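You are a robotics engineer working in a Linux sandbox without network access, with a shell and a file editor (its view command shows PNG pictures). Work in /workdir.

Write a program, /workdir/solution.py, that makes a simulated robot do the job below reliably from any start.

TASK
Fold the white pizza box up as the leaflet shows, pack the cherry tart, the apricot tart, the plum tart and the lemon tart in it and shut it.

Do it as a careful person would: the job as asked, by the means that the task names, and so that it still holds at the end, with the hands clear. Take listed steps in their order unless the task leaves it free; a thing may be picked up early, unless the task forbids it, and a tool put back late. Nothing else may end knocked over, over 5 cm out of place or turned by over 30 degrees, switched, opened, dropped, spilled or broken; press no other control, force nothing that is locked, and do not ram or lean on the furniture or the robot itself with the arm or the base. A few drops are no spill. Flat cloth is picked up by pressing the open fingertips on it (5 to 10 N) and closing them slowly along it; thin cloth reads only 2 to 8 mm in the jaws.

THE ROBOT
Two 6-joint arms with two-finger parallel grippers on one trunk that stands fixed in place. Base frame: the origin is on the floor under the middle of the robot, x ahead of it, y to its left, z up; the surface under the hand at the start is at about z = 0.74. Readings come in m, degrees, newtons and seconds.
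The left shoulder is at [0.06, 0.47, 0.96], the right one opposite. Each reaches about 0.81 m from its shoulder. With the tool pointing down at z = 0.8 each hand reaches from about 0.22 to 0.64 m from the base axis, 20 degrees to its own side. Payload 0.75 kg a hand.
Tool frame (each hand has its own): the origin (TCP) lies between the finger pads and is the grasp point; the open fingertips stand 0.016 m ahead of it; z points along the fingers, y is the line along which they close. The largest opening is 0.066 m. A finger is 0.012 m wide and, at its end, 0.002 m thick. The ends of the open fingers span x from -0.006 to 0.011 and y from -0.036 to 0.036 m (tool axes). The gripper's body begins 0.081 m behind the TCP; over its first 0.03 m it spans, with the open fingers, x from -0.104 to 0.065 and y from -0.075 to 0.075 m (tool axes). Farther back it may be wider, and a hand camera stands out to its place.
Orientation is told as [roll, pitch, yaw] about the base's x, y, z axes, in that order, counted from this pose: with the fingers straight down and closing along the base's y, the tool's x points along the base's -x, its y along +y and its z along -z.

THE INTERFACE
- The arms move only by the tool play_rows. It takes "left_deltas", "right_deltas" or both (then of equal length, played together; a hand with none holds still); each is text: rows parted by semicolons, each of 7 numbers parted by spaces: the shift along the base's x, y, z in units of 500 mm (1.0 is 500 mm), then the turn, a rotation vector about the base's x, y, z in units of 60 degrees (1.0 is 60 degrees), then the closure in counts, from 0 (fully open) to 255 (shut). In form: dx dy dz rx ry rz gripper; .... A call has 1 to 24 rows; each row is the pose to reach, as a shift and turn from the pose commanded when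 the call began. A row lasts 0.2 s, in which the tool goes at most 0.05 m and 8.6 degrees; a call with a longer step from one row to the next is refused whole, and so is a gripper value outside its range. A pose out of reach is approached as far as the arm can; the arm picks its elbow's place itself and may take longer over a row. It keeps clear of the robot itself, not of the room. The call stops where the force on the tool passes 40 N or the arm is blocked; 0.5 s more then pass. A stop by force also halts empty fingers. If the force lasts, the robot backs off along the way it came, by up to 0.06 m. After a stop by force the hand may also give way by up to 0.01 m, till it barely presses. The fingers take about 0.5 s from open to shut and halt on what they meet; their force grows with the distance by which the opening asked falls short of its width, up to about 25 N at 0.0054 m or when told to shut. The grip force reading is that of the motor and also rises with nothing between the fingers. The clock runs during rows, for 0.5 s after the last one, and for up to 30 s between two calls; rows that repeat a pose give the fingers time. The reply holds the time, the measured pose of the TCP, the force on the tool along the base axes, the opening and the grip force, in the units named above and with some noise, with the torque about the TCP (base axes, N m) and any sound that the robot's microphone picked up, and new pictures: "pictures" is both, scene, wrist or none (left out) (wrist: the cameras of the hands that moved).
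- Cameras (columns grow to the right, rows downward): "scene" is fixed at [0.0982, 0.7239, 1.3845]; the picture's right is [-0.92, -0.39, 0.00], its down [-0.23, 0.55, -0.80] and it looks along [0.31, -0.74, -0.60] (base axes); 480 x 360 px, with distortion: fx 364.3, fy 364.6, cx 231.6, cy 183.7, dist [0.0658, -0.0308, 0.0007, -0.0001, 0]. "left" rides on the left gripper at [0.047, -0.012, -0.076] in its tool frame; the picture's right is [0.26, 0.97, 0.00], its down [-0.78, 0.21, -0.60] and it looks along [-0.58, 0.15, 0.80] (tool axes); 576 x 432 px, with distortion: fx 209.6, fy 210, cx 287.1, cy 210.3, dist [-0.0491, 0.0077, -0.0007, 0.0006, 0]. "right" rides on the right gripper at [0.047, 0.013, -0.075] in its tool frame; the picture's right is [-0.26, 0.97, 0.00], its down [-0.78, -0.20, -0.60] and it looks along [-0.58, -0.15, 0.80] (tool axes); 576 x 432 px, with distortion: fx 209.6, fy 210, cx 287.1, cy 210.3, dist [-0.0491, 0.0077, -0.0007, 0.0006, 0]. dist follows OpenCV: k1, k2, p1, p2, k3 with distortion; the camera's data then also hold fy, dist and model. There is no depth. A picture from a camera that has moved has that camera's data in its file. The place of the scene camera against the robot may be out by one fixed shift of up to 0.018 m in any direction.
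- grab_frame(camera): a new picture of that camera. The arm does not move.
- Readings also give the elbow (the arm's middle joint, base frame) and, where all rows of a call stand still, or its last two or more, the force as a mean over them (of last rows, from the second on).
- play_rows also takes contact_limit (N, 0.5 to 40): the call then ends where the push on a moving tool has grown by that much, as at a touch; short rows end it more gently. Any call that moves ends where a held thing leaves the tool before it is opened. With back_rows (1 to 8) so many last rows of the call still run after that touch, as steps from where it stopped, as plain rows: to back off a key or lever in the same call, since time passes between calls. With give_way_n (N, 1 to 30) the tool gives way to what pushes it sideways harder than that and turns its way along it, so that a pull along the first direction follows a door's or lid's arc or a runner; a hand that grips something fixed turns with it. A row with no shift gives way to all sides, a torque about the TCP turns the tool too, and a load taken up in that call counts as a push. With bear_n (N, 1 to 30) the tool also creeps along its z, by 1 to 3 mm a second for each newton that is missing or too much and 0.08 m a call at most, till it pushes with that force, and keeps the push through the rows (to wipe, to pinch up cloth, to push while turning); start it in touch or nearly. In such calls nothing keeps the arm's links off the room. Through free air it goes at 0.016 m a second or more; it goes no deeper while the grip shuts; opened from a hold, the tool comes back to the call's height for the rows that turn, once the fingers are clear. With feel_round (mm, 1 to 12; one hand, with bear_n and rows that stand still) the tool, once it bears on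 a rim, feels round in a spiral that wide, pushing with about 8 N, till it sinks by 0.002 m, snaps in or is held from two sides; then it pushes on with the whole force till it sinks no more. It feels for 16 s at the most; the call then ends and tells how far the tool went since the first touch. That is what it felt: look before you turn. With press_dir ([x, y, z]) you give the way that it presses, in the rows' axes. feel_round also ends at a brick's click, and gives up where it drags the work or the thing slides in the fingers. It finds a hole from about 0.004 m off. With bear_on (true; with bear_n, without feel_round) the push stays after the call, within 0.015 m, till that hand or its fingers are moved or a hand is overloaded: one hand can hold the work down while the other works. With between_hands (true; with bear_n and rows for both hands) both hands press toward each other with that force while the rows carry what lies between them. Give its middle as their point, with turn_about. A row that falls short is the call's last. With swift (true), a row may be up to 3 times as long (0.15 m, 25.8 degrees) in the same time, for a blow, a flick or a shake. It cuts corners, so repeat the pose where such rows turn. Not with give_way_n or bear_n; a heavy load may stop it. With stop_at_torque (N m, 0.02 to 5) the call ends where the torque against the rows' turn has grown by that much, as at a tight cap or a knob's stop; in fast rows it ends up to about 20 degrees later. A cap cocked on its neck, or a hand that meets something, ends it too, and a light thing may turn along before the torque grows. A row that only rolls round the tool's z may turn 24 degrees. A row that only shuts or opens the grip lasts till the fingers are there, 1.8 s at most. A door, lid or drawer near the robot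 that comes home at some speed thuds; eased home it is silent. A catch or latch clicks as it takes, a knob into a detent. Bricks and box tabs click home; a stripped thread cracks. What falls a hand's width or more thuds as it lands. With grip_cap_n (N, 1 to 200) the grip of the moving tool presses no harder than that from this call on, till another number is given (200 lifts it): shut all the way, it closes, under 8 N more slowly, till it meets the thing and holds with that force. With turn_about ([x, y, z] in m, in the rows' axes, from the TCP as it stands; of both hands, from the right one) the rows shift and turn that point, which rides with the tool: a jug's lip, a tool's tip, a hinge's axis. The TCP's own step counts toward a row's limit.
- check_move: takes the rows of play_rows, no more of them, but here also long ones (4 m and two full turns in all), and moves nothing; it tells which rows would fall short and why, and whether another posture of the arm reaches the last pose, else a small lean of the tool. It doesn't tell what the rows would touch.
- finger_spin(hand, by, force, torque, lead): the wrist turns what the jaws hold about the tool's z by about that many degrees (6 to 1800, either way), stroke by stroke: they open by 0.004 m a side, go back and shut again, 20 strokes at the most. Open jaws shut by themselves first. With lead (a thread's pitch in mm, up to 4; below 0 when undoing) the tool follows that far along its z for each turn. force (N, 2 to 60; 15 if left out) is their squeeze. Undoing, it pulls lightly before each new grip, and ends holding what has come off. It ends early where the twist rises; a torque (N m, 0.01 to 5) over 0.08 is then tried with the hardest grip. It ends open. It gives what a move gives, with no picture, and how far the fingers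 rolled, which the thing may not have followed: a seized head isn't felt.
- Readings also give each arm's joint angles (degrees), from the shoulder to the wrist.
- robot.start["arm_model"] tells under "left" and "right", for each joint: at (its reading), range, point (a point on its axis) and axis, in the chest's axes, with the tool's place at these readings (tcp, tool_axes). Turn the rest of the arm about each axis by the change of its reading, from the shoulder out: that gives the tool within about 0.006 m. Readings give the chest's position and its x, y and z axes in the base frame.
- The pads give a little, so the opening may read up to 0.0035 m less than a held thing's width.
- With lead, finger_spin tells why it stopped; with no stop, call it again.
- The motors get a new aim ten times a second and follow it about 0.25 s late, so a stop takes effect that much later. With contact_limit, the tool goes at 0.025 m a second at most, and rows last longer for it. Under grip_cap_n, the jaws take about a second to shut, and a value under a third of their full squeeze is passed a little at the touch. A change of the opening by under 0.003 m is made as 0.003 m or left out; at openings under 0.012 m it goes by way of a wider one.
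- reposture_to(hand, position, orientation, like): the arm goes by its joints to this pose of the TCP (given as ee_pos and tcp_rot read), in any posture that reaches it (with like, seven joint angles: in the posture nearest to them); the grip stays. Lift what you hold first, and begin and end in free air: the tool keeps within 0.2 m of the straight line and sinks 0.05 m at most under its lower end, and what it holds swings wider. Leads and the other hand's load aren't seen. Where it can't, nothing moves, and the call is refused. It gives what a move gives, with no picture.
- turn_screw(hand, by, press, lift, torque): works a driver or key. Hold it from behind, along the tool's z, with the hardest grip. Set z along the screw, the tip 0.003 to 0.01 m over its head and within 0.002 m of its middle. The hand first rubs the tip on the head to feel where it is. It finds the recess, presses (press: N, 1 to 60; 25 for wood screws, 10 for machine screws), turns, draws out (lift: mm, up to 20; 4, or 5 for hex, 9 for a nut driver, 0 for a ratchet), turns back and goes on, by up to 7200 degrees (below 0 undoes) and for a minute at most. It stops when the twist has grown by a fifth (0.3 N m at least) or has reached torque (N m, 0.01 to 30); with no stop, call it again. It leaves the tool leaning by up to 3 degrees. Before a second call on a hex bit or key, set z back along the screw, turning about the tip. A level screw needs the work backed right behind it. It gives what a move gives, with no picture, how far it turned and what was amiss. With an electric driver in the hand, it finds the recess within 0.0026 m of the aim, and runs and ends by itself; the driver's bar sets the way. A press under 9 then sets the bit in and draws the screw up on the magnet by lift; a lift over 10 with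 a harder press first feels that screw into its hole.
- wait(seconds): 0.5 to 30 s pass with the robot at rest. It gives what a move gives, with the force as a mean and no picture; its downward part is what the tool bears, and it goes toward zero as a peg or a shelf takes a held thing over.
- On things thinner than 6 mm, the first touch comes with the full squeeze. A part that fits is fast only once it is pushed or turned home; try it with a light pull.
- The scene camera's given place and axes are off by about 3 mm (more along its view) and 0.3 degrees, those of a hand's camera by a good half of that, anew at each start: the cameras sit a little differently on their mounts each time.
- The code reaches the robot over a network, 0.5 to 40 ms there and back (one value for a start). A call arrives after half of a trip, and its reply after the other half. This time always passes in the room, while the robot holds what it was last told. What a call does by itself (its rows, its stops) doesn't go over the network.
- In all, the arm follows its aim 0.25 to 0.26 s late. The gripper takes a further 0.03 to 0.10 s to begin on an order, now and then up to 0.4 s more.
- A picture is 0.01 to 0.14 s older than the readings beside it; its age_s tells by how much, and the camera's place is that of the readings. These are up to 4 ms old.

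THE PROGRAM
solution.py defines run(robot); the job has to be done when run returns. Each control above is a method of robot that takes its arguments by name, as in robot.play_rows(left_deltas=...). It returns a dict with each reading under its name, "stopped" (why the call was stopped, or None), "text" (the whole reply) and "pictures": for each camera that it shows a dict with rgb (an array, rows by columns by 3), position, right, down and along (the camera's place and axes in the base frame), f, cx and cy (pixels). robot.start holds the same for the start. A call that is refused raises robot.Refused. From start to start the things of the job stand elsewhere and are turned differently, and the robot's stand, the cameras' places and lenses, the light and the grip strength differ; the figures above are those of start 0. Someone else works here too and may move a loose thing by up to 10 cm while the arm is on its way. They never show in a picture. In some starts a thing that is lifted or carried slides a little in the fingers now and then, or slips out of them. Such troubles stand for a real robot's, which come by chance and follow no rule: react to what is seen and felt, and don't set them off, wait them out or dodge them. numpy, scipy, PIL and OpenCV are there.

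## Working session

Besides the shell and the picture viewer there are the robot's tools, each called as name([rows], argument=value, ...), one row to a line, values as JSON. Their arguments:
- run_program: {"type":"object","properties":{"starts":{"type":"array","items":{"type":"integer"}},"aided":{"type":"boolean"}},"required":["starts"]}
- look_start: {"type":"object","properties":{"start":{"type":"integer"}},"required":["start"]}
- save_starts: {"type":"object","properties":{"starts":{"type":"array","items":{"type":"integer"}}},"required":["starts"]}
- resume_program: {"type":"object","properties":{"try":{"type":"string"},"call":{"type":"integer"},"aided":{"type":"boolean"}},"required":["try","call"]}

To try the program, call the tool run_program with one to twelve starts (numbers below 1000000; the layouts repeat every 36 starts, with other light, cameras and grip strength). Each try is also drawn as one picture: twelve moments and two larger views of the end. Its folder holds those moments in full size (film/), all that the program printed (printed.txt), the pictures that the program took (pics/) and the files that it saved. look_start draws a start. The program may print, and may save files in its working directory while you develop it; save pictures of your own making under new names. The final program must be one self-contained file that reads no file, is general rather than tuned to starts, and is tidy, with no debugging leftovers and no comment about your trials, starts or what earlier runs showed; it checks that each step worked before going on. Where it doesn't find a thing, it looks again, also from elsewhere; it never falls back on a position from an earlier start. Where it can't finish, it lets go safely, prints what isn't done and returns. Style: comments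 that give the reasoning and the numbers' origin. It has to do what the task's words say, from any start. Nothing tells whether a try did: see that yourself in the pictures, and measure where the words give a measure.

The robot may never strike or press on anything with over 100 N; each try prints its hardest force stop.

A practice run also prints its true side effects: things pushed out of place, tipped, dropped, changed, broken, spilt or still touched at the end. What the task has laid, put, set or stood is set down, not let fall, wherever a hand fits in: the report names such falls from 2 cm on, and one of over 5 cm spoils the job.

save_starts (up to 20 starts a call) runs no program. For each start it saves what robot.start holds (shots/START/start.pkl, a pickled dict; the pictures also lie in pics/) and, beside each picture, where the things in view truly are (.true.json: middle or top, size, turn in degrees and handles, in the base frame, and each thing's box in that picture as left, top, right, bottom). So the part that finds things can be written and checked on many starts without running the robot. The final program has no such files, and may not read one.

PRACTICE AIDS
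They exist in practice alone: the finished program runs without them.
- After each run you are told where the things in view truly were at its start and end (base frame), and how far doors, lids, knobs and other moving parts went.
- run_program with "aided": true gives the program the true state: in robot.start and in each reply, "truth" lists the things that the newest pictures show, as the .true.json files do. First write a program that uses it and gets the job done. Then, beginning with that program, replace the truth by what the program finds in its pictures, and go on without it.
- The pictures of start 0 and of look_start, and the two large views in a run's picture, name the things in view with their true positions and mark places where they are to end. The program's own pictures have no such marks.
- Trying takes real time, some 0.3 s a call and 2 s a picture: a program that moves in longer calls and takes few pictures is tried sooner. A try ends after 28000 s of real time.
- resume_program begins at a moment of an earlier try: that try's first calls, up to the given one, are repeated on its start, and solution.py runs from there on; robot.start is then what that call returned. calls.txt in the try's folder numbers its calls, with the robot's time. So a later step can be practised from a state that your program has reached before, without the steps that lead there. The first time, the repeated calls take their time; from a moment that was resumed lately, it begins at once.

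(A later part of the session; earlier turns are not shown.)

```bash
cd /workdir && cat src/p5_fold.py
```

```text
# ---------------------------------------------------------------------------------------------
# Working on one crease. A crease keeps about 0.63 of the farthest bend that it has had, less
# 10 degrees (measured), so a wall stands upright only after a bend to about 160 degrees.

def springback(farthest):
    return 0.63 * farthest - 10


class Crease:
    """A hand at work across a crease, with one finger inside it and one outside.

    Places are (inward of the crease, over the table); a positive tilt leans the hand over the box.
    """

    def __init__(self, hand, name, along=0.0):
        self.hand, self.world, self.name = hand, hand.world, name
        _, point, axis, outline = PANELS[name]
        self.out = np.cross(UP, axis)
        self.place = point / MM + np.abs(axis) * along
        self.length = np.median(np.sort((outline - point[:2]) @ self.out[:2])[-2:]) / MM
        self.dip = 2.1                  # how far the outer fingertip reaches down a flat wall's edge
        self.press = 19                 # N on the inner fingertip; the joints' friction reads as up to 20 more

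    def outer(self, inward, z, tilt, width=0.0, ask=None, push=(0, 0)):
        """The pose with the outer fingertip at this place; push is (inward, down)."""
        world, out = self.world, self.world.towards(*self.out)
        across = out * cos(tilt) + UP * sin(tilt)
        usual = self.hand.pose(0, 0, 0, crosswise=abs(self.out[0]) > 0.5).axes[:, 1]
        tip = world.at(*self.place[:2], z + self.hand.level) - (out * inward + across * width / 2) * MM
        return Pose(tip, frame(out * sin(tilt) - UP * cos(tilt), across * np.sign(usual @ out)),
                    width if ask is None else ask, -out * push[0] - UP * push[1])

    def inner(self, inset, rise, tilt, width, ask=None, press=0.0):
        """The pose with the inner fingertip inset from the crease and rise over the card."""
        return self.outer(inset - width * cos(tilt), CARD / MM + rise + width * sin(tilt), tilt, width, ask, (0, press))

    def on_wall(self, angle, r, tilt, ask, press=0.0):
        """The pose with the middle of the fingertips r up a wall that stands at this angle."""
        return self.outer(-r * cos(angle), CARD / MM / 2 + r * sin(angle), tilt, 0, ask, (0, press))

    def inner_tip(self):
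        """Inset of the inner fingertip and its rise over the card, as read."""
        tip, axes = self.hand.here()[:2]
        across = axes[:, 1] * np.sign(axes[:, 1] @ self.world.towards(*self.out))
        local = self.world.local(tip - across * self.hand.width * MM / 2)
        return (self.place - local) @ self.out, local[2] - self.hand.level - CARD / MM

    def hover(self, angle):
        """Over the crease, with the open fingers either side of the wall's plan."""
        return self.inner(4, max(25, self.length * sin(angle) + 10), 0, min(self.length + 12, FULL_WIDTH))

    def overlook(self):
        return self.outer(85, 80, 0, 0, FULL_WIDTH)

    def measure(self):
        """The wall's angle. From one place two angles can look alike, so it is seen from two."""
        hand = self.hand
        if hand.height < 90:
            hand.move(self.hover(90), stride=15)
        hand.arrive(self.overlook())
        earlier = hand.rig.views(hand.name)
        hand.arrive(self.hover(90))
        hand.rig.observe(hand.name, earlier=earlier)
        if self.world.doubt(self.name) > 6:
            raise Failed(f"the {self.name} can't be made out")
        return self.world.angle(self.name)

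    def seat(self, angle, tilt, inset):
        """Set the inner fingertip by the crease and bring the outer finger up to the wall's edge."""
        hand, span = self.hand, self.length * cos(angle) + 3 * sin(angle) + inset
        wide, aim = self.length + 12, inset + 2
        hand.arrive(self.inner(aim, 12, tilt, span, wide), stride=15)
        hand.move(self.inner(aim, 0, tilt, span, wide, 6), stride=4, cap=FULL_GRIP)
        hand.level = np.clip(hand.level + self.inner_tip()[1], -6, 6)
        # pressed so lightly, the box slides until the edge and the crease just fit between the fingers
        hand.move(self.inner(aim, 0, tilt, span, span + 5, 6), *[self.inner(aim, 0, tilt, span, span, 6)] * 2, stride=6)
        return self.inner_tip()[0], span

    def bite(self, angle, farthest=52):
        """Pinch a low wall between its edge and its crease and tilt the hand, so that the outer
        finger takes the edge along by friction. The grip stays under the inner fingertip's
        friction, lest that slide; the press eases off with the tilt, to stay under the force stop."""
        hand, start, press = self.hand, -self.dip / self.length / DEG, self.press
        inset, span = self.seat(angle, start, -2)
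        self.world.expect(self.name, angle + 24, 14)
        hand.move(self.inner(inset, 0, start, span, span, press), stride=6)
        hand.move(*[self.inner(inset, 0, start, span, 0, press)] * 2, cap=11)
        least, reached = span - 8, 0
        slid = 0.6 * span < hand.width < span - 4
        # A new crease resists most at about 20 degrees, with 0.24 N m. A wall that slopes
        # already leans on the outer finger and needs less friction.
        for tilts, cap in zip(((11,), (21,), (28, farthest)), (13, 16, 18) if angle < 12 else (12, 12, 13)):
            if hand.width > least:
                hand.move(*[self.inner(self.inner_tip()[0], 0, tilt, hand.width, 0, press - 3 * (tilt > 25)) for tilt in tilts], stride=6, cap=cap)
                reached = tilts[-1] if hand.width > least else reached
        # Too deep, the outer fingertip stands on the table and the inner one, unloaded, slides;
        # too shallow, the outer one misses the edge.
        if reached < 20 and angle < 4:
            self.dip = np.clip(self.dip + (-0.6 if slid else 0.6), 0.7, 3.1)
        if hand.width < (least if reached < 20 else span / 2):
            return hand.withdraw()
        width, inset, wide = hand.width, self.inner_tip()[0], self.length + 10
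        tilt = min(springback(angle + farthest), 35)
        hand.move(*[self.inner(inset, 0, farthest, width + 2, width + 4, 12)] * 2, self.inner(inset, 0, tilt + 5, width + 4, press=9),
                  self.inner(inset + 1, 2, tilt, width + 4), *[self.inner(inset + 3, 3, tilt, wide)] * 2, stride=8)
        hand.move(self.inner(inset + 3, 6, 0, wide), self.hover(40), stride=12)

    def stand_up(self, angle, tilt):
        """Shut the jaws on a wall that slopes enough to rise between them, then tilt it farther."""
        hand = self.hand
        inset, span = self.seat(angle, 0, 2)
        self.world.expect(self.name, (angle + springback(86 + tilt)) / 2 + 5, 15)
        hand.move(self.inner(inset, 0, 0, span, span, self.press), stride=6, cap=20)
        hand.move(*[self.inner(inset - 2, 0, 0, width, width - 3, self.press - 3) for width in np.linspace(span, 3, 10)],
                  *[self.inner(inset - 2, 0, 0, 2, 0, self.press - 3)] * 2, stride=6)
        self.check_grip()
        inset, back = self.inner_tip()[0], springback(86 + tilt) - 77
        hand.move(self.inner(inset + 1, 0, tilt, 2, 0, 12), stride=10, cap=FULL_GRIP)
        hand.move(self.inner(inset, 0, back, 2, 0, 5), self.inner(inset + 4, 3, back, 14, 24),
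                  self.on_wall(back + 83, self.length + 12, back, 24), stride=10)

    def overbend(self, angle):
        """Take the wall half way up, where the gripper's body clears the box at a tilt of 56."""
        hand, r = self.hand, self.length / 2 + 1
        tilt = min(angle - 77, 0)
        hand.move(self.on_wall(angle + 4, self.length + 12, tilt, 24), self.on_wall(angle + 4, r, tilt, 24), stride=10, cap=FULL_GRIP)
        self.world.expect(self.name, 75, 13)
        hand.move(*[self.on_wall(angle + 6, r, tilt, 0)] * 3)
        self.check_grip()
        hand.move(*[self.on_wall(85 + t, r, t, 0, 8) for t in (0, 8, 16, 24, 32, 40, 48, 52, 56, 56)], stride=10)
        hand.move(*[self.on_wall(85 + t, r, t, 0, 8) for t in (45, 30, 15, 0)], self.on_wall(78, r, -7, 0), stride=12)
        hand.move(*[self.on_wall(78, r, -7, 24)] * 2, self.on_wall(82, self.length + 12, -7, 24), stride=15)

    def fold_over(self):
        """Pin the card with the inner fingertip, just beyond the wall's reach, and shut the outer
        finger on the wall until it lies almost flat. So nothing pushes the box along."""
        hand = self.hand

        def at(width, press):
            # at these tilts the wall's edge rolls on the outer finger without sliding, until the
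            # fingertip takes over, 28 mm up the wall; at the least width the wall lies at 163 degrees
            tilt = np.interp(width, (17.6, 25.4, 35, 48, 63), (27.4, 38.4, 39.8, 34.4, 25))
            return self.inner(self.length + 2, 0, tilt, width, press=press)

        hand.arrive(at(FULL_WIDTH, 0).raised(45), at(FULL_WIDTH, 0).raised(25), stride=20)
        hand.move(at(FULL_WIDTH, 0).raised(10), stride=10, cap=FULL_GRIP)
        self.world.expect(self.name, 85, 13)
        hand.move(at(FULL_WIDTH, 6), at(FULL_WIDTH, self.press - 3), stride=4)
        hand.move(*[at(width, self.press - 3) for width in (*np.linspace(63, 17.6, 16), 17.6, 17.6)], stride=6)
        hand.move(at(25, 9), at(33, 7), at(42, 5), at(52, 4), at(FULL_WIDTH, 2), at(FULL_WIDTH, 0).raised(4), stride=8)
        hand.move(at(FULL_WIDTH, 0).raised(35), stride=15)

    def check_grip(self):
        if not 1.2 < self.hand.width < 5:
            raise Failed(f"the {self.name} is not between the fingers")

    def set_to(self, rest):
        """Bend the wall in stages, each chosen by the angle seen, until it rests at this angle."""
        hand = self.hand
        hand.fly(self.overlook().raised(30))
        overbent, start = False, self.world.at(0, 0)
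        for _ in range(12):
            angle = self.measure()
            if angle >= rest:
                return hand.rise(100)
            # a press near the table's edge would tip the box, and the robot's shelf is in the way there
            if (np.linalg.norm(self.world.at(0, 0) - start) > 22 * MM
                    or self.world.at(*self.place[:2])[0] < max(hand.rig.edge + 0.012, 0.3)):
                raise Failed("the box has slid from its station")
            try:
                if angle < 30:
                    self.bite(max(angle, 0), 52 if rest > 20 else 38)
                elif angle < 58:
                    self.stand_up(angle, 48 if rest > 50 else 8)
                elif rest < 80 or angle < (68 if overbent else 74):
                    self.overbend(angle)
                    overbent = True
                else:
                    self.fold_over()
            except Failed as trouble:
                print(f"While bending the {self.name}: {trouble}.")
                if "force" in str(trouble):
                    self.press = max(self.press - 2, 13)
                hand.withdraw()
                hand.fly(self.overlook().raised(30))
        raise Failed(f"the {self.name} does not stay up")


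def swing_ear(hand, end, s, start, farthest, rest):
    """Swing an ear in with the shut fingers, half way up it, until it rests at this angle."""
    world, name = hand.world, named(end + " ear", s)
    e, r, lean = (-1, 43, 25) if end == "front" else (1, 38, -32)

    def at(angle, r=r):
        hinge = 91.5 + 25 / np.tan(world.angle(named("side", s)) * DEG)
        return hand.pose(s * (hinge - r * sin(angle)), e * (93.2 + r * cos(angle)), 22.5, lean)

    for _ in range(3):
        if world.doubt(name) < 6 and world.angle(name) >= rest:
            return
        first = min(start, world.angle(name) - 32)
        hand.move(at(first, r + 4).raised(55), at(first, r + 4))
        world.expect(name, 60, 25)
        hand.move(*[at(a) for a in np.linspace(first + 15, farthest, 11)], stride=12)
        hand.arrive(*[at(a) for a in np.linspace(farthest, 50, 6)], at(50).raised(55), at(75, 20).raised(60), stride=20)
        hand.rig.observe(hand.name)
        farthest += 3
    if world.doubt(name) > 6 or world.angle(name) < rest:
        raise Failed(f"the {name} does not stay in")


class Hem(Crease):
    """The front wall with its narrow top and its inner wall, which fold over the front ears.
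    The other hand pins the floor meanwhile."""

    def __init__(self, hand):
        super().__init__(hand, "front")

    @staticmethod
    def along(angle):
        return np.array([-cos(angle), sin(angle)])

    def on_inner(self, wall, top, hem, d):
        """The place d along the inner wall; hem is the sum of the top's and the inner wall's angles."""
        return 48 * self.along(wall) + 6.8 * self.along(wall + top) + d * self.along(wall + hem)

    def crease_top(self):
        """Slide the jaws over the lifted inner wall up to the narrow top, bend that by 110
        degrees, and with the same grip lift the front wall far enough for a finger to go under."""
        hand, world, at = self.hand, self.world, self.outer
        wall, top, inner = map(world.angle, ("front", "top", "inner"))
        edge, high = self.on_inner(wall, top, top + inner, 47.6)
        low, tilt = max(high - 12, 5), max(wall + top + inner, 35) - 90
        hand.move(at(edge - 20, low + 65, -20, 30), cap=FULL_GRIP)
        hand.arrive(at(edge - 16, low + 15, tilt, 30), stride=20)
        hand.rig.observe(hand.name, slid=0.5)
        hand.guide(at(edge - 14, low + 1, tilt, 30), gain=(0.8, 0.8))
        hand.guide(at(edge - 12, low, tilt, 30), at(edge + 7, max(low - 10, 5), tilt, 30))
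        for name, angle, spread in (("front", 15, 12.5), ("top", 35, 25), ("inner", 12, 6)):
            world.expect(name, angle, spread)
        hand.guide(at(-57, 17, -52, 30, push=(2, -2)))
        # the fingertips have to end on the top, which lies 48 to 55 mm from the front wall's foot
        for opening in (16, 5, 5, 5):
            hand.guide(self.on_wall(26, 51, -50, opening, -2))
            if opening == 5 and abs(np.linalg.norm((world.local(hand.here().tip) - self.place - UP * (hand.level + 1.4))[1:]) - 51) < 1:
                break
        hand.guide(*[self.on_wall(26, 51, -50, 0, -2)] * 3, gain=(0, 0))
        self.check_grip()
        hand.guide(at(-48, 14, -20, 2, 0, (-1, 3)), at(-48.5, 6, 10, 2, 0, (0, 5)), at(-48, 4, 35, 2, 0, (0, 7)), gain=(0, 0))
        self.check_grip()

        def lifted(angle, force, ask=0):
            return at(-48.5 * cos(angle), 2.5 + 48.5 * sin(angle), min(angle - 20, 15), 2, ask, (force * sin(angle), -force * cos(angle)))

        hand.guide(at(-48.5, 4, -10, 2, 0, (0, 3)), gain=(0, 0))
        hand.bias = hand.bias / 2
        hand.guide(*[lifted(angle, min(angle / 4, 4)) for angle in range(10, 51, 10)])
        free = lifted(25, 0, 24)
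        hand.guide(lifted(35, 0), lifted(25, 0), free, free, gain=(0, 0))
        # from straight above the inner wall would be seen edge-on
        hand.arrive(at(-60, 100, 5, 2, 24), at(-100, 110, -20, FULL_WIDTH), stride=15)
        self.world.expect("front", 23, 6)

    def clasp(self, wall, hem, r, push, d=36):
        """The pose with the outer fingertip r up the front wall and the inner one d along the inner wall."""
        top = np.interp(hem, (66, 100, 130, 160, 180), (59, 83, 92, 95, 75))   # its share, as measured
        inner = self.on_inner(wall, top, hem, d) - 1.4 * self.along(wall + hem + 90)
        outer = (inner[1] if r is None else r) * self.along(wall) - 1.4 * self.along(wall + 90)
        gap = inner - outer
        return self.outer(outer[0], outer[1] + 1.4, -np.arctan2(gap[1], gap[0]) / DEG, np.linalg.norm(gap), push=push)

    def roll_over(self):
        """Raise the front wall with the lower finger, fold the hem over with the upper one, and
        go down astride it until the inner wall stands on the floor."""
        hand, at, clasp = self.hand, self.outer, self.clasp

        def arc(angle):
            return at(-40 * cos(angle) - 1.4 * sin(angle), 1.4 + 40 * sin(angle) - 1.4 * cos(angle), -62, FULL_WIDTH,
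                      push=(4.2 * sin(angle), -4.2 * cos(angle)))

        hand.move(at(-100, 110, -20, FULL_WIDTH), cap=FULL_GRIP)
        hand.arrive(at(-110, 44, -62, FULL_WIDTH), stride=20)
        hand.guide(at(-76, 25, -62, FULL_WIDTH), at(-58, 14, -62, FULL_WIDTH), at(-38, 10, -62, FULL_WIDTH), gain=(0, 0.5))
        for name, angle, spread in (("front", 55, 20), ("top", 62, 8), ("inner", 50, 28)):
            self.world.expect(name, angle, spread)
        for angles in (range(24, 61, 6), (66, 72), (76, 80)):
            hand.guide(*map(arc, angles), gain=(0.8, 0.5))
        # The hem bears on the ears and so draws the sides upright, but it also pushes the ears
        # inward, where they would prop it. Eased once, it lets them spring back.
        for stretch in ([(80, 40, (4, 0))] * 3 + [(80, 66, (4, 0))], [(82, 75, (2, 3)), (82, 85, (2, 3))],
                        [(84, 92, (0, 5)), (84, 100, (0, 5)), (86, 108, (0, 6))],
                        [(86, 100, (2, 2)), (86, 90, (2, 2)), (86, 80, (4, 0)), (86, 70, (4, 0))],
                        [(86, 85, (2, 3)), (87, 92, (0, 5)), (87, 100, (0, 5)), (87, 108, (0, 5))]):
            hand.guide(*[clasp(wall, hem, 39, push) for wall, hem, push in stretch], gain=(0.6, 0))
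        hand.guide(clasp(89, 119, None, (0, 6)), clasp(89, 125, None, (0, 6)), stride=5, gain=(0.5, 0))
        # The tabs meet the floor at 158 degrees; till then the fingers slide down easily.
        for hem, d in ((138, 37), (148, 42), (153, 46), (154, 47)):
            pose = clasp(89, hem, None, (0, 2), d)
            # opened for a moment, lest the robot take that slide for a lost grip and stop
            hand.guide(*[pose.opened(hand.width + 5)] * 2 * (hem == 148), pose, stride=5, gain=(0.4, 0.6))
        # Scraping the tabs over the floor takes about all of the grip, even this low down. If they
        # stick, a roll of the hand lifts the inner wall a little, and the arm helps to push.
        for roll, outward in ((0, 0), (8, 3), (11, 6), (11, 6)):
            if hand.width > 12:
                hand.guide(*[at(-1.5, hand.height, tilt, 9, 0, (-outward, 0)) for tilt in (0, -roll, -roll, -roll, 0, 0)], gain=(0, 0))

    def lock(self):
        """With the hem pinched: ease the grip, so that the tabs can drop, and draw them down."""
        hand = self.hand
        if not 6.5 < hand.width < 12:
            raise Failed("the hem is not folded between the fingers")
        for name, angle in (("front", 89.5), ("top", 80), ("inner", 100)):
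            self.world.expect(name, angle, 4)
        for s in SIDES:
            self.world.expect(named("side", s), 88.7, 1)
            self.world.expect(named("front ear", s), 89.5, 1)
        pose = hand.here()
        for cap in (13, 7, 5, 4):
            hand.move(*[pose] * 3, cap=cap)
        for down in (1.5, 3, 4):
            if hand.rig.clicks < 2:
                hand.move(*[pose.raised(-down).pressing(3)] * 3, stride=4)
        pose = hand.here().opened(24)
        hand.move(pose, pose, pose.raised(60), stride=15, cap=FULL_GRIP)

    def press_home(self):
        """Press on the top, with the fingertips across it lest they wedge into a crease. More
        than about 20 N there would tip the box."""
        hand = self.hand
        pose = hand.pose(0, -93, 52.5, opening=30, crosswise=True)
        hand.fly(pose.raised(55))
        hand.arrive(pose.raised(12))
        hand.rig.observe(hand.name)
        pose = hand.pose(0, -93, 52.5, opening=30, crosswise=True)
        hand.move(pose.raised(3), pose.pressing(6), *[pose.pressing(14)] * 2, stride=4)
        hand.move(pose, pose.raised(50), stride=15)
```

```bash
cd /workdir && cat src/p4_move.py
```

```text
# ---------------------------------------------------------------------------------------------
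# Moving. Paths are laid out for the true fingertips, turned into joint angles, and sent with
# the lead that the soft joints need.

class Failed(Exception):
    """A move ended early, or a step did not have the effect that it should."""


class Pose(NamedTuple):
    tip: np.ndarray                     # middle of the fingertips
    axes: np.ndarray
    opening: float = 0.0                # mm
    push: np.ndarray = np.zeros(3)      # force of the fingertips on the work

    def shifted(self, shift):
        return self._replace(tip=self.tip + shift)

    def raised(self, mm):
        return self._replace(tip=self.tip + UP * mm * MM, push=np.zeros(3))

    def backed(self, mm):
        return self._replace(tip=self.tip - self.axes[:, 2] * mm * MM, push=np.zeros(3))

    def opened(self, mm):
        return self._replace(opening=mm)

    def pressing(self, newtons):
        return self._replace(push=-UP * newtons)


USUAL = np.array([45, 35, 90, 0, 50, 30]) * DEG     # elbow up, wrist unflipped, for either arm
FULL_GRIP = 200                                     # lifts the cap on the grip
FITTING = 0.6       # share of the outline in place: a right fit gives about 0.9, a wrong one under 0.5


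def frame(z, y):
    """Tool axes with z as given and y as near to the given one as can be."""
    z = unit(z)
    y = unit(y - z * np.dot(y, z))
    return np.column_stack([np.cross(y, z), y, z])


def between(a, b, t):
    return a[0] + (b[0] - a[0]) * t, turn(turn_of(b[1] @ a[1].T) * t) @ a[1]


def steps_apart(a, b, stride, swing):
    return max(np.linalg.norm(b[0] - a[0]) / stride, np.linalg.norm(turn_of(b[1] @ a[1].T)) / swing)


class Hand:
    """The moves of one hand. Lengths are in millimetres, angles in degrees."""

    def __init__(self, rig, name):
        self.rig, self.name, self.world, self.arm = rig, name, rig.world, rig.world.arms[name]
        self.side = 1 if name == "left" else -1
        self.level = 0.0                # how much too high the fingertips read, found by touch
        self.bias = np.zeros(3)         # see guide
        self.pin = 0                    # N with which it pins the box to the table
        self.tart = None                # name of the tart that it holds

    @property
    def width(self):
        return self.arm.width / MM

    @property
    def height(self):
        return (self.arm.tip_pose()[0][2] - TABLE) / MM - self.level

    def here(self):
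        return Pose(*self.arm.tip_pose(), self.arm.opening)

    def pose(self, x, y, z, lean=0.0, opening=0.0, crosswise=False):
        """A pose in the box's frame; with a lean the fingers point toward the lid's end.

        The jaws close along y, or crosswise along x with the camera on the hand's own side.
        """
        world = self.world
        across = world.towards(self.side, 0) if crosswise else world.towards(0, world.sense)
        return Pose(world.at(x, y, z + self.level), frame(world.towards(0, sin(lean), -cos(lean)), across), opening)

    def reaching(self, point, z, lean, opening=0.0):
        """A pose over a point of the table with the fingers leaning straight away from the shoulder."""
        away = unit(np.r_[point[:2] - self.arm.chain.point[0][:2], 0])
        return Pose(np.r_[point[:2], TABLE + (z + self.level) * MM],
                    frame(away * sin(lean) - UP * cos(lean), np.cross(UP, away)), opening)

    def posture(self, pose):
        """Joint angles for a pose, as near to the usual ones as can be; None if out of reach."""
        solutions = [self.arm.joints_for(pose.tip, pose.axes, USUAL + [0, 0, 0, 0, 0, roll * DEG]) for roll in (0, -90, 90)]
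        return min((q for q, miss in solutions if miss < MM), key=lambda q: np.abs(q - USUAL).sum(), default=None)

    def ease(self, pose):
        """Degrees to spare from a stretched elbow, where the joints' friction alone reads as
        40 N, and from a straight wrist, where the arm can't follow a row."""
        q = self.posture(pose)
        return -90 if q is None else min(q[2] / DEG - 55, q[4] / DEG - 8, 6)

    def best_lean(self, *spots):
        """The lean nearest to 15 degrees that is easy at all these (point, height)."""
        return max((15, 20, 10, 26, 4, 32, 38, 45), key=lambda lean: min(self.ease(self.reaching(*spot, lean)) for spot in spots))

    def track(self, path, stride):
        """(joint angles, opening, push) for each row along straight lines through the poses."""
        arm = self.arm
        q, last, rows = arm.goal, Pose(*arm.tip_pose(arm.goal), push=arm.push), []
        for pose in path:
            change = pose.push - last.push
            parts = int(max(steps_apart(last, pose, stride * MM, min(6, 0.7 * stride) * DEG), np.linalg.norm(change) / 6)) + 1
            for k in range(1, parts + 1):
                q, miss = arm.joints_for(*between(last, pose, k / parts), q)
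                if miss > MM:
                    raise Failed(f"a pose is out of the {self.name} hand's reach")
                rows.append((q, pose.opening, last.push + change * k / parts))
            last = pose
        return rows

    def move(self, *path, stride=30, cap=None):
        """Go through the poses, stride at most in a row; cap limits the grip from now on."""
        self.rig.move({self: path}, stride, cap)

    def arrive(self, *path, stride=30):
        """Move through free air, and take what the joints fell short by into their lead."""
        self.move(*path, stride=stride)
        self.arm.learn()
        self.bias = np.zeros(3)

    def guide(self, *path, stride=8, gain=(0.6, 0.5)):
        """Move against the card's spring. What the hand misses its aim by, level and upright,
        goes into its next move with these gains."""
        self.move(*[pose.shifted(self.bias) for pose in path], stride=stride)
        self.bias = self.bias + (path[-1].tip - self.here().tip) * np.repeat(gain, (2, 1))

    def rise(self, z):
        """Straight up, or drawing in toward the shoulder where the arm would stretch."""
        if self.height < z - 15:
            above = self.here().raised(z - self.height)
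            inward = unit(np.r_[self.arm.chain.point[0][:2] - above.tip[:2], 0])
            for way in range(0, 101, 20):
                pose = above.shifted(inward * way * MM)
                q, miss = self.arm.joints_for(pose.tip, pose.axes, self.arm.q)
                if miss < MM and q[2] > min(self.arm.q[2], 45 * DEG):
                    break
            self.move(pose)

    def fly(self, pose):
        """Go by the joints to a pose high up; afterwards the commanded pose is known exactly."""
        self.rise(min(110, (pose.tip[2] - TABLE) / MM))
        self.world.forget_play(self.arm)
        arm, q = self.arm, self.posture(pose)
        if q is None:
            raise Failed(f"a pose is out of the {self.name} hand's reach")
        way = np.clip((q - arm.q) / (0.3 * DEG), -1, 1)
        p, R = arm.chain.forward(q + arm.lead(q, way))[:2]
        reply = self.rig.call("reposture_to", hand=self.name, position=p.tolist(), like=np.degrees(np.insert(q, 2, 0)).tolist(),
                              orientation=Rotation.from_matrix(R @ DOWNWARD).as_euler("xyz", degrees=True).tolist())
        arm.goal, arm.way, arm.sent, arm.push = q, way, (p, R), np.zeros(3)
        self.rig.check(reply, [self])

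    def park(self):
        """Wait out at the side, high over the tarts and looking down on them."""
        self.rise(self.world.top() + 50)
        self.fly(self.reaching(np.array([0.43, self.side * 0.43]), 260, 0))

    def withdraw(self):
        """Let go of whatever is held or pressed, and draw back along the fingers. They open
        fully, the lower one staying at its height: a wall canted between them would hang on."""
        here, opening = self.here(), FULL_WIDTH if self.width > 1 else 0
        path = [here.opened(width).raised(abs(here.axes[2, 1]) * max(width - self.width, 0) / 2)
                for width in np.linspace(self.width, opening, 5)[1:]]
        pose, self.pin, self.tart = path[-1], 0, None
        self.move(*path, pose, pose.raised(3), stride=10, cap=FULL_GRIP)
        if self.height < 90:
            self.move(pose.raised(3).backed(45), stride=15)
            self.rise(110)

    def hold(self, x, y, lean, newtons):
        """Pin the box's floor to the table with the shut fingertips."""
        if self.pin:
            return
        self.fly(self.pose(x, y, 120, lean))
        self.arrive(self.pose(x, y, 70, lean), self.pose(x, y, 13, lean))
        self.move(self.pose(x, y, CARD / MM, lean).pressing(6), stride=5)
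        self.move(self.here().pressing(newtons), stride=5)
        self.pin = newtons

    def unhold(self):
        if self.pin:
            self.pin = 0
            self.move(self.here(), self.here().raised(100), stride=20)


class Rig:
    """Both hands, the cameras, and what they have shown."""

    def __init__(self, robot):
        self.robot = robot
        self.world = World(robot.start)
        self.hands = {name: Hand(self, name) for name in HANDS}
        self.tarts = {}                 # name -> (middle, its spread)
        self.clicks = 0
        self.edge = 0.0                 # x at which the table begins

    def call(self, control, **arguments):
        try:
            reply = getattr(self.robot, control)(**arguments)
        except self.robot.Refused as refusal:
            raise Failed(f"the robot refused a move: {refusal}") from None
        for arm in self.world.arms.values():
            arm.read(reply)
        self.clicks += str(reply.get("heard")).count("click")
        return reply

    def check(self, reply, moved):
        """Raise Failed if the call was cut short; False if only the card has slid from the fingers.

        A stop slackens both arms, so a hand that pins the box has to press anew.
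        """
        if not reply["stopped"] and "out of reach" not in reply["text"]:
            return True
        harmless = "left the tool" in str(reply["stopped"]) and not any(hand.tart for hand in moved)
        for hand in self.hands.values():
            if hand in moved or reply["stopped"]:
                (hand.arm.slacken if harmless and hand in moved else hand.arm.halt)(np.array(reply[hand.name + "_wrist_force"]))
        for hand in self.hands.values():
            if hand.pin and hand not in moved:
                hand.move(hand.here().pressing(hand.pin), stride=5)
        if not harmless:
            raise Failed(reply["stopped"] or "a row fell short")
        return False

    def move(self, paths, stride=30, cap=None):
        """Play the paths (hand -> poses) together; the shorter one waits at its end.

        Each joint is led by its friction while it turns. The lead is taken back in two last
        rows, so that a hand at rest presses with just what its lag is worth.
        """
        tracks = {hand: hand.track(path, stride) for hand, path in paths.items()}
        for hand in tracks:
            hand.arm.way = np.zeros(6)
        rows = [{hand: hand.arm.command(*track[min(i, len(track) - 1)], gliding=i <= len(track)) for hand, track in tracks.items()}
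                for i in range(max(map(len, tracks.values())) + 2)]
        while rows:
            rows = self.play(rows, cap)

    def play(self, aims, cap):
        """Make one call toward these aims (hand -> place, axes, opening); return those left over."""
        last, rows = {hand: hand.arm.sent for hand in aims[0]}, []
        for aim in aims:
            parts = int(max(steps_apart(last[hand], aim[hand], 0.048, 8.3 * DEG) for hand in aim)) + 1
            rows += [{hand: (*between(last[hand], aim[hand], k / parts), aim[hand][2]) for hand in aim} for k in range(1, parts + 1)]
            last = aim
        arguments, count = {} if cap is None else {"grip_cap_n": cap}, min(len(rows), 24)
        for hand in last:
            p0, R0 = hand.arm.sent
            arguments[hand.name + "_deltas"] = "; ".join(
                " ".join(f"{v:.6f}" for v in np.r_[(p - p0) / 0.5, turn_of(R @ R0.T) / (60 * DEG)])
                + f" {np.clip(255 * (1 - opening / FULL_WIDTH), 0, 255):.0f}" for p, R, opening in (row[hand] for row in rows[:count]))
        reply = self.call("play_rows", **arguments)
        for hand in last:
            hand.arm.sent = rows[count - 1][hand][:2]
        if self.check(reply, last):
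            return rows[count:]
        stop = re.search(r"row (\d+)", reply["stopped"])
        return rows[min(int(stop[1]) if stop else count, len(rows) - 1):]

    def views(self, *cameras):
        return [self.world.view(name, self.robot.grab_frame(camera=name)["pictures"][name]) for name in cameras]

    def note_tarts(self, views):
        """A sighting replaces what is known if it is sharper, or if the tart has plainly moved.
        From afar two fillings may look alike; of two names for one place the sharper one counts."""
        if any(hand.tart for hand in self.hands.values()):
            return                      # it would be taken for one on the table beyond it
        for view in views:
            for name, (middle, spread) in find_tarts(view).items():
                rivals = [other for other, (place, _) in self.tarts.items() if other != name and np.linalg.norm(place - middle) < 35 * MM]
                known, doubt = self.tarts.get(name, (middle, np.inf))
                if (spread < doubt or np.linalg.norm(middle - known) > 2 * (spread + doubt)) and all(
                        spread < self.tarts[other][1] for other in rivals):
                    self.tarts[name] = middle, spread
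                    for other in rivals:
                        del self.tarts[other]

    def fit_best(self, views, doubts, enough=1.0):
        """Fit what is believed to the views, anew after each of these ways of doubting it, until
        a fit is good enough. Keep the best one if it is a right one, and tell whether it is."""
        world, fits = self.world, []
        x, P = world.x.copy(), world.P.copy()
        for doubt in doubts:
            world.x[:], world.P = x, P.copy()
            doubt()
            fits.append((world.fit(views), world.x.copy(), world.P))
            if fits[-1][0] > enough:
                break
        share, *best = max(fits, key=lambda fit: fit[0])
        world.x[:], world.P = best if share > FITTING else (x, P)
        for view in views:
            world.aim(view)
        if share > FITTING:
            self.note_tarts(views)
        return share > FITTING

    def observe(self, *cameras, earlier=(), slid=4):
        """Take pictures and correct what is believed, by them and by views taken just before;
        slid is how far the box is expected to have slid since it was last seen (mm)."""
        views = [*earlier, *self.views(*cameras)]
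        doubts = [(slid, 0, 0), (3 * slid, 0, 0)] + [(2 * slid, x * slid, y * slid) for x, y in ((0, 3), (0, -3), (3, 0), (-3, 0))]
        if not self.fit_best(views, [partial(self.world.loosen, *doubt) for doubt in doubts], 0.84):
            raise Failed("the box is not where it was")
        return views

    def locate(self, views, guesses, shift):
        """Whether the box is found within about shift (mm) of one of the guesses (x, y, yaw)."""
        return self.fit_best(views, [partial(self.world.place, *guess, shift, 3) for guess in guesses])
```

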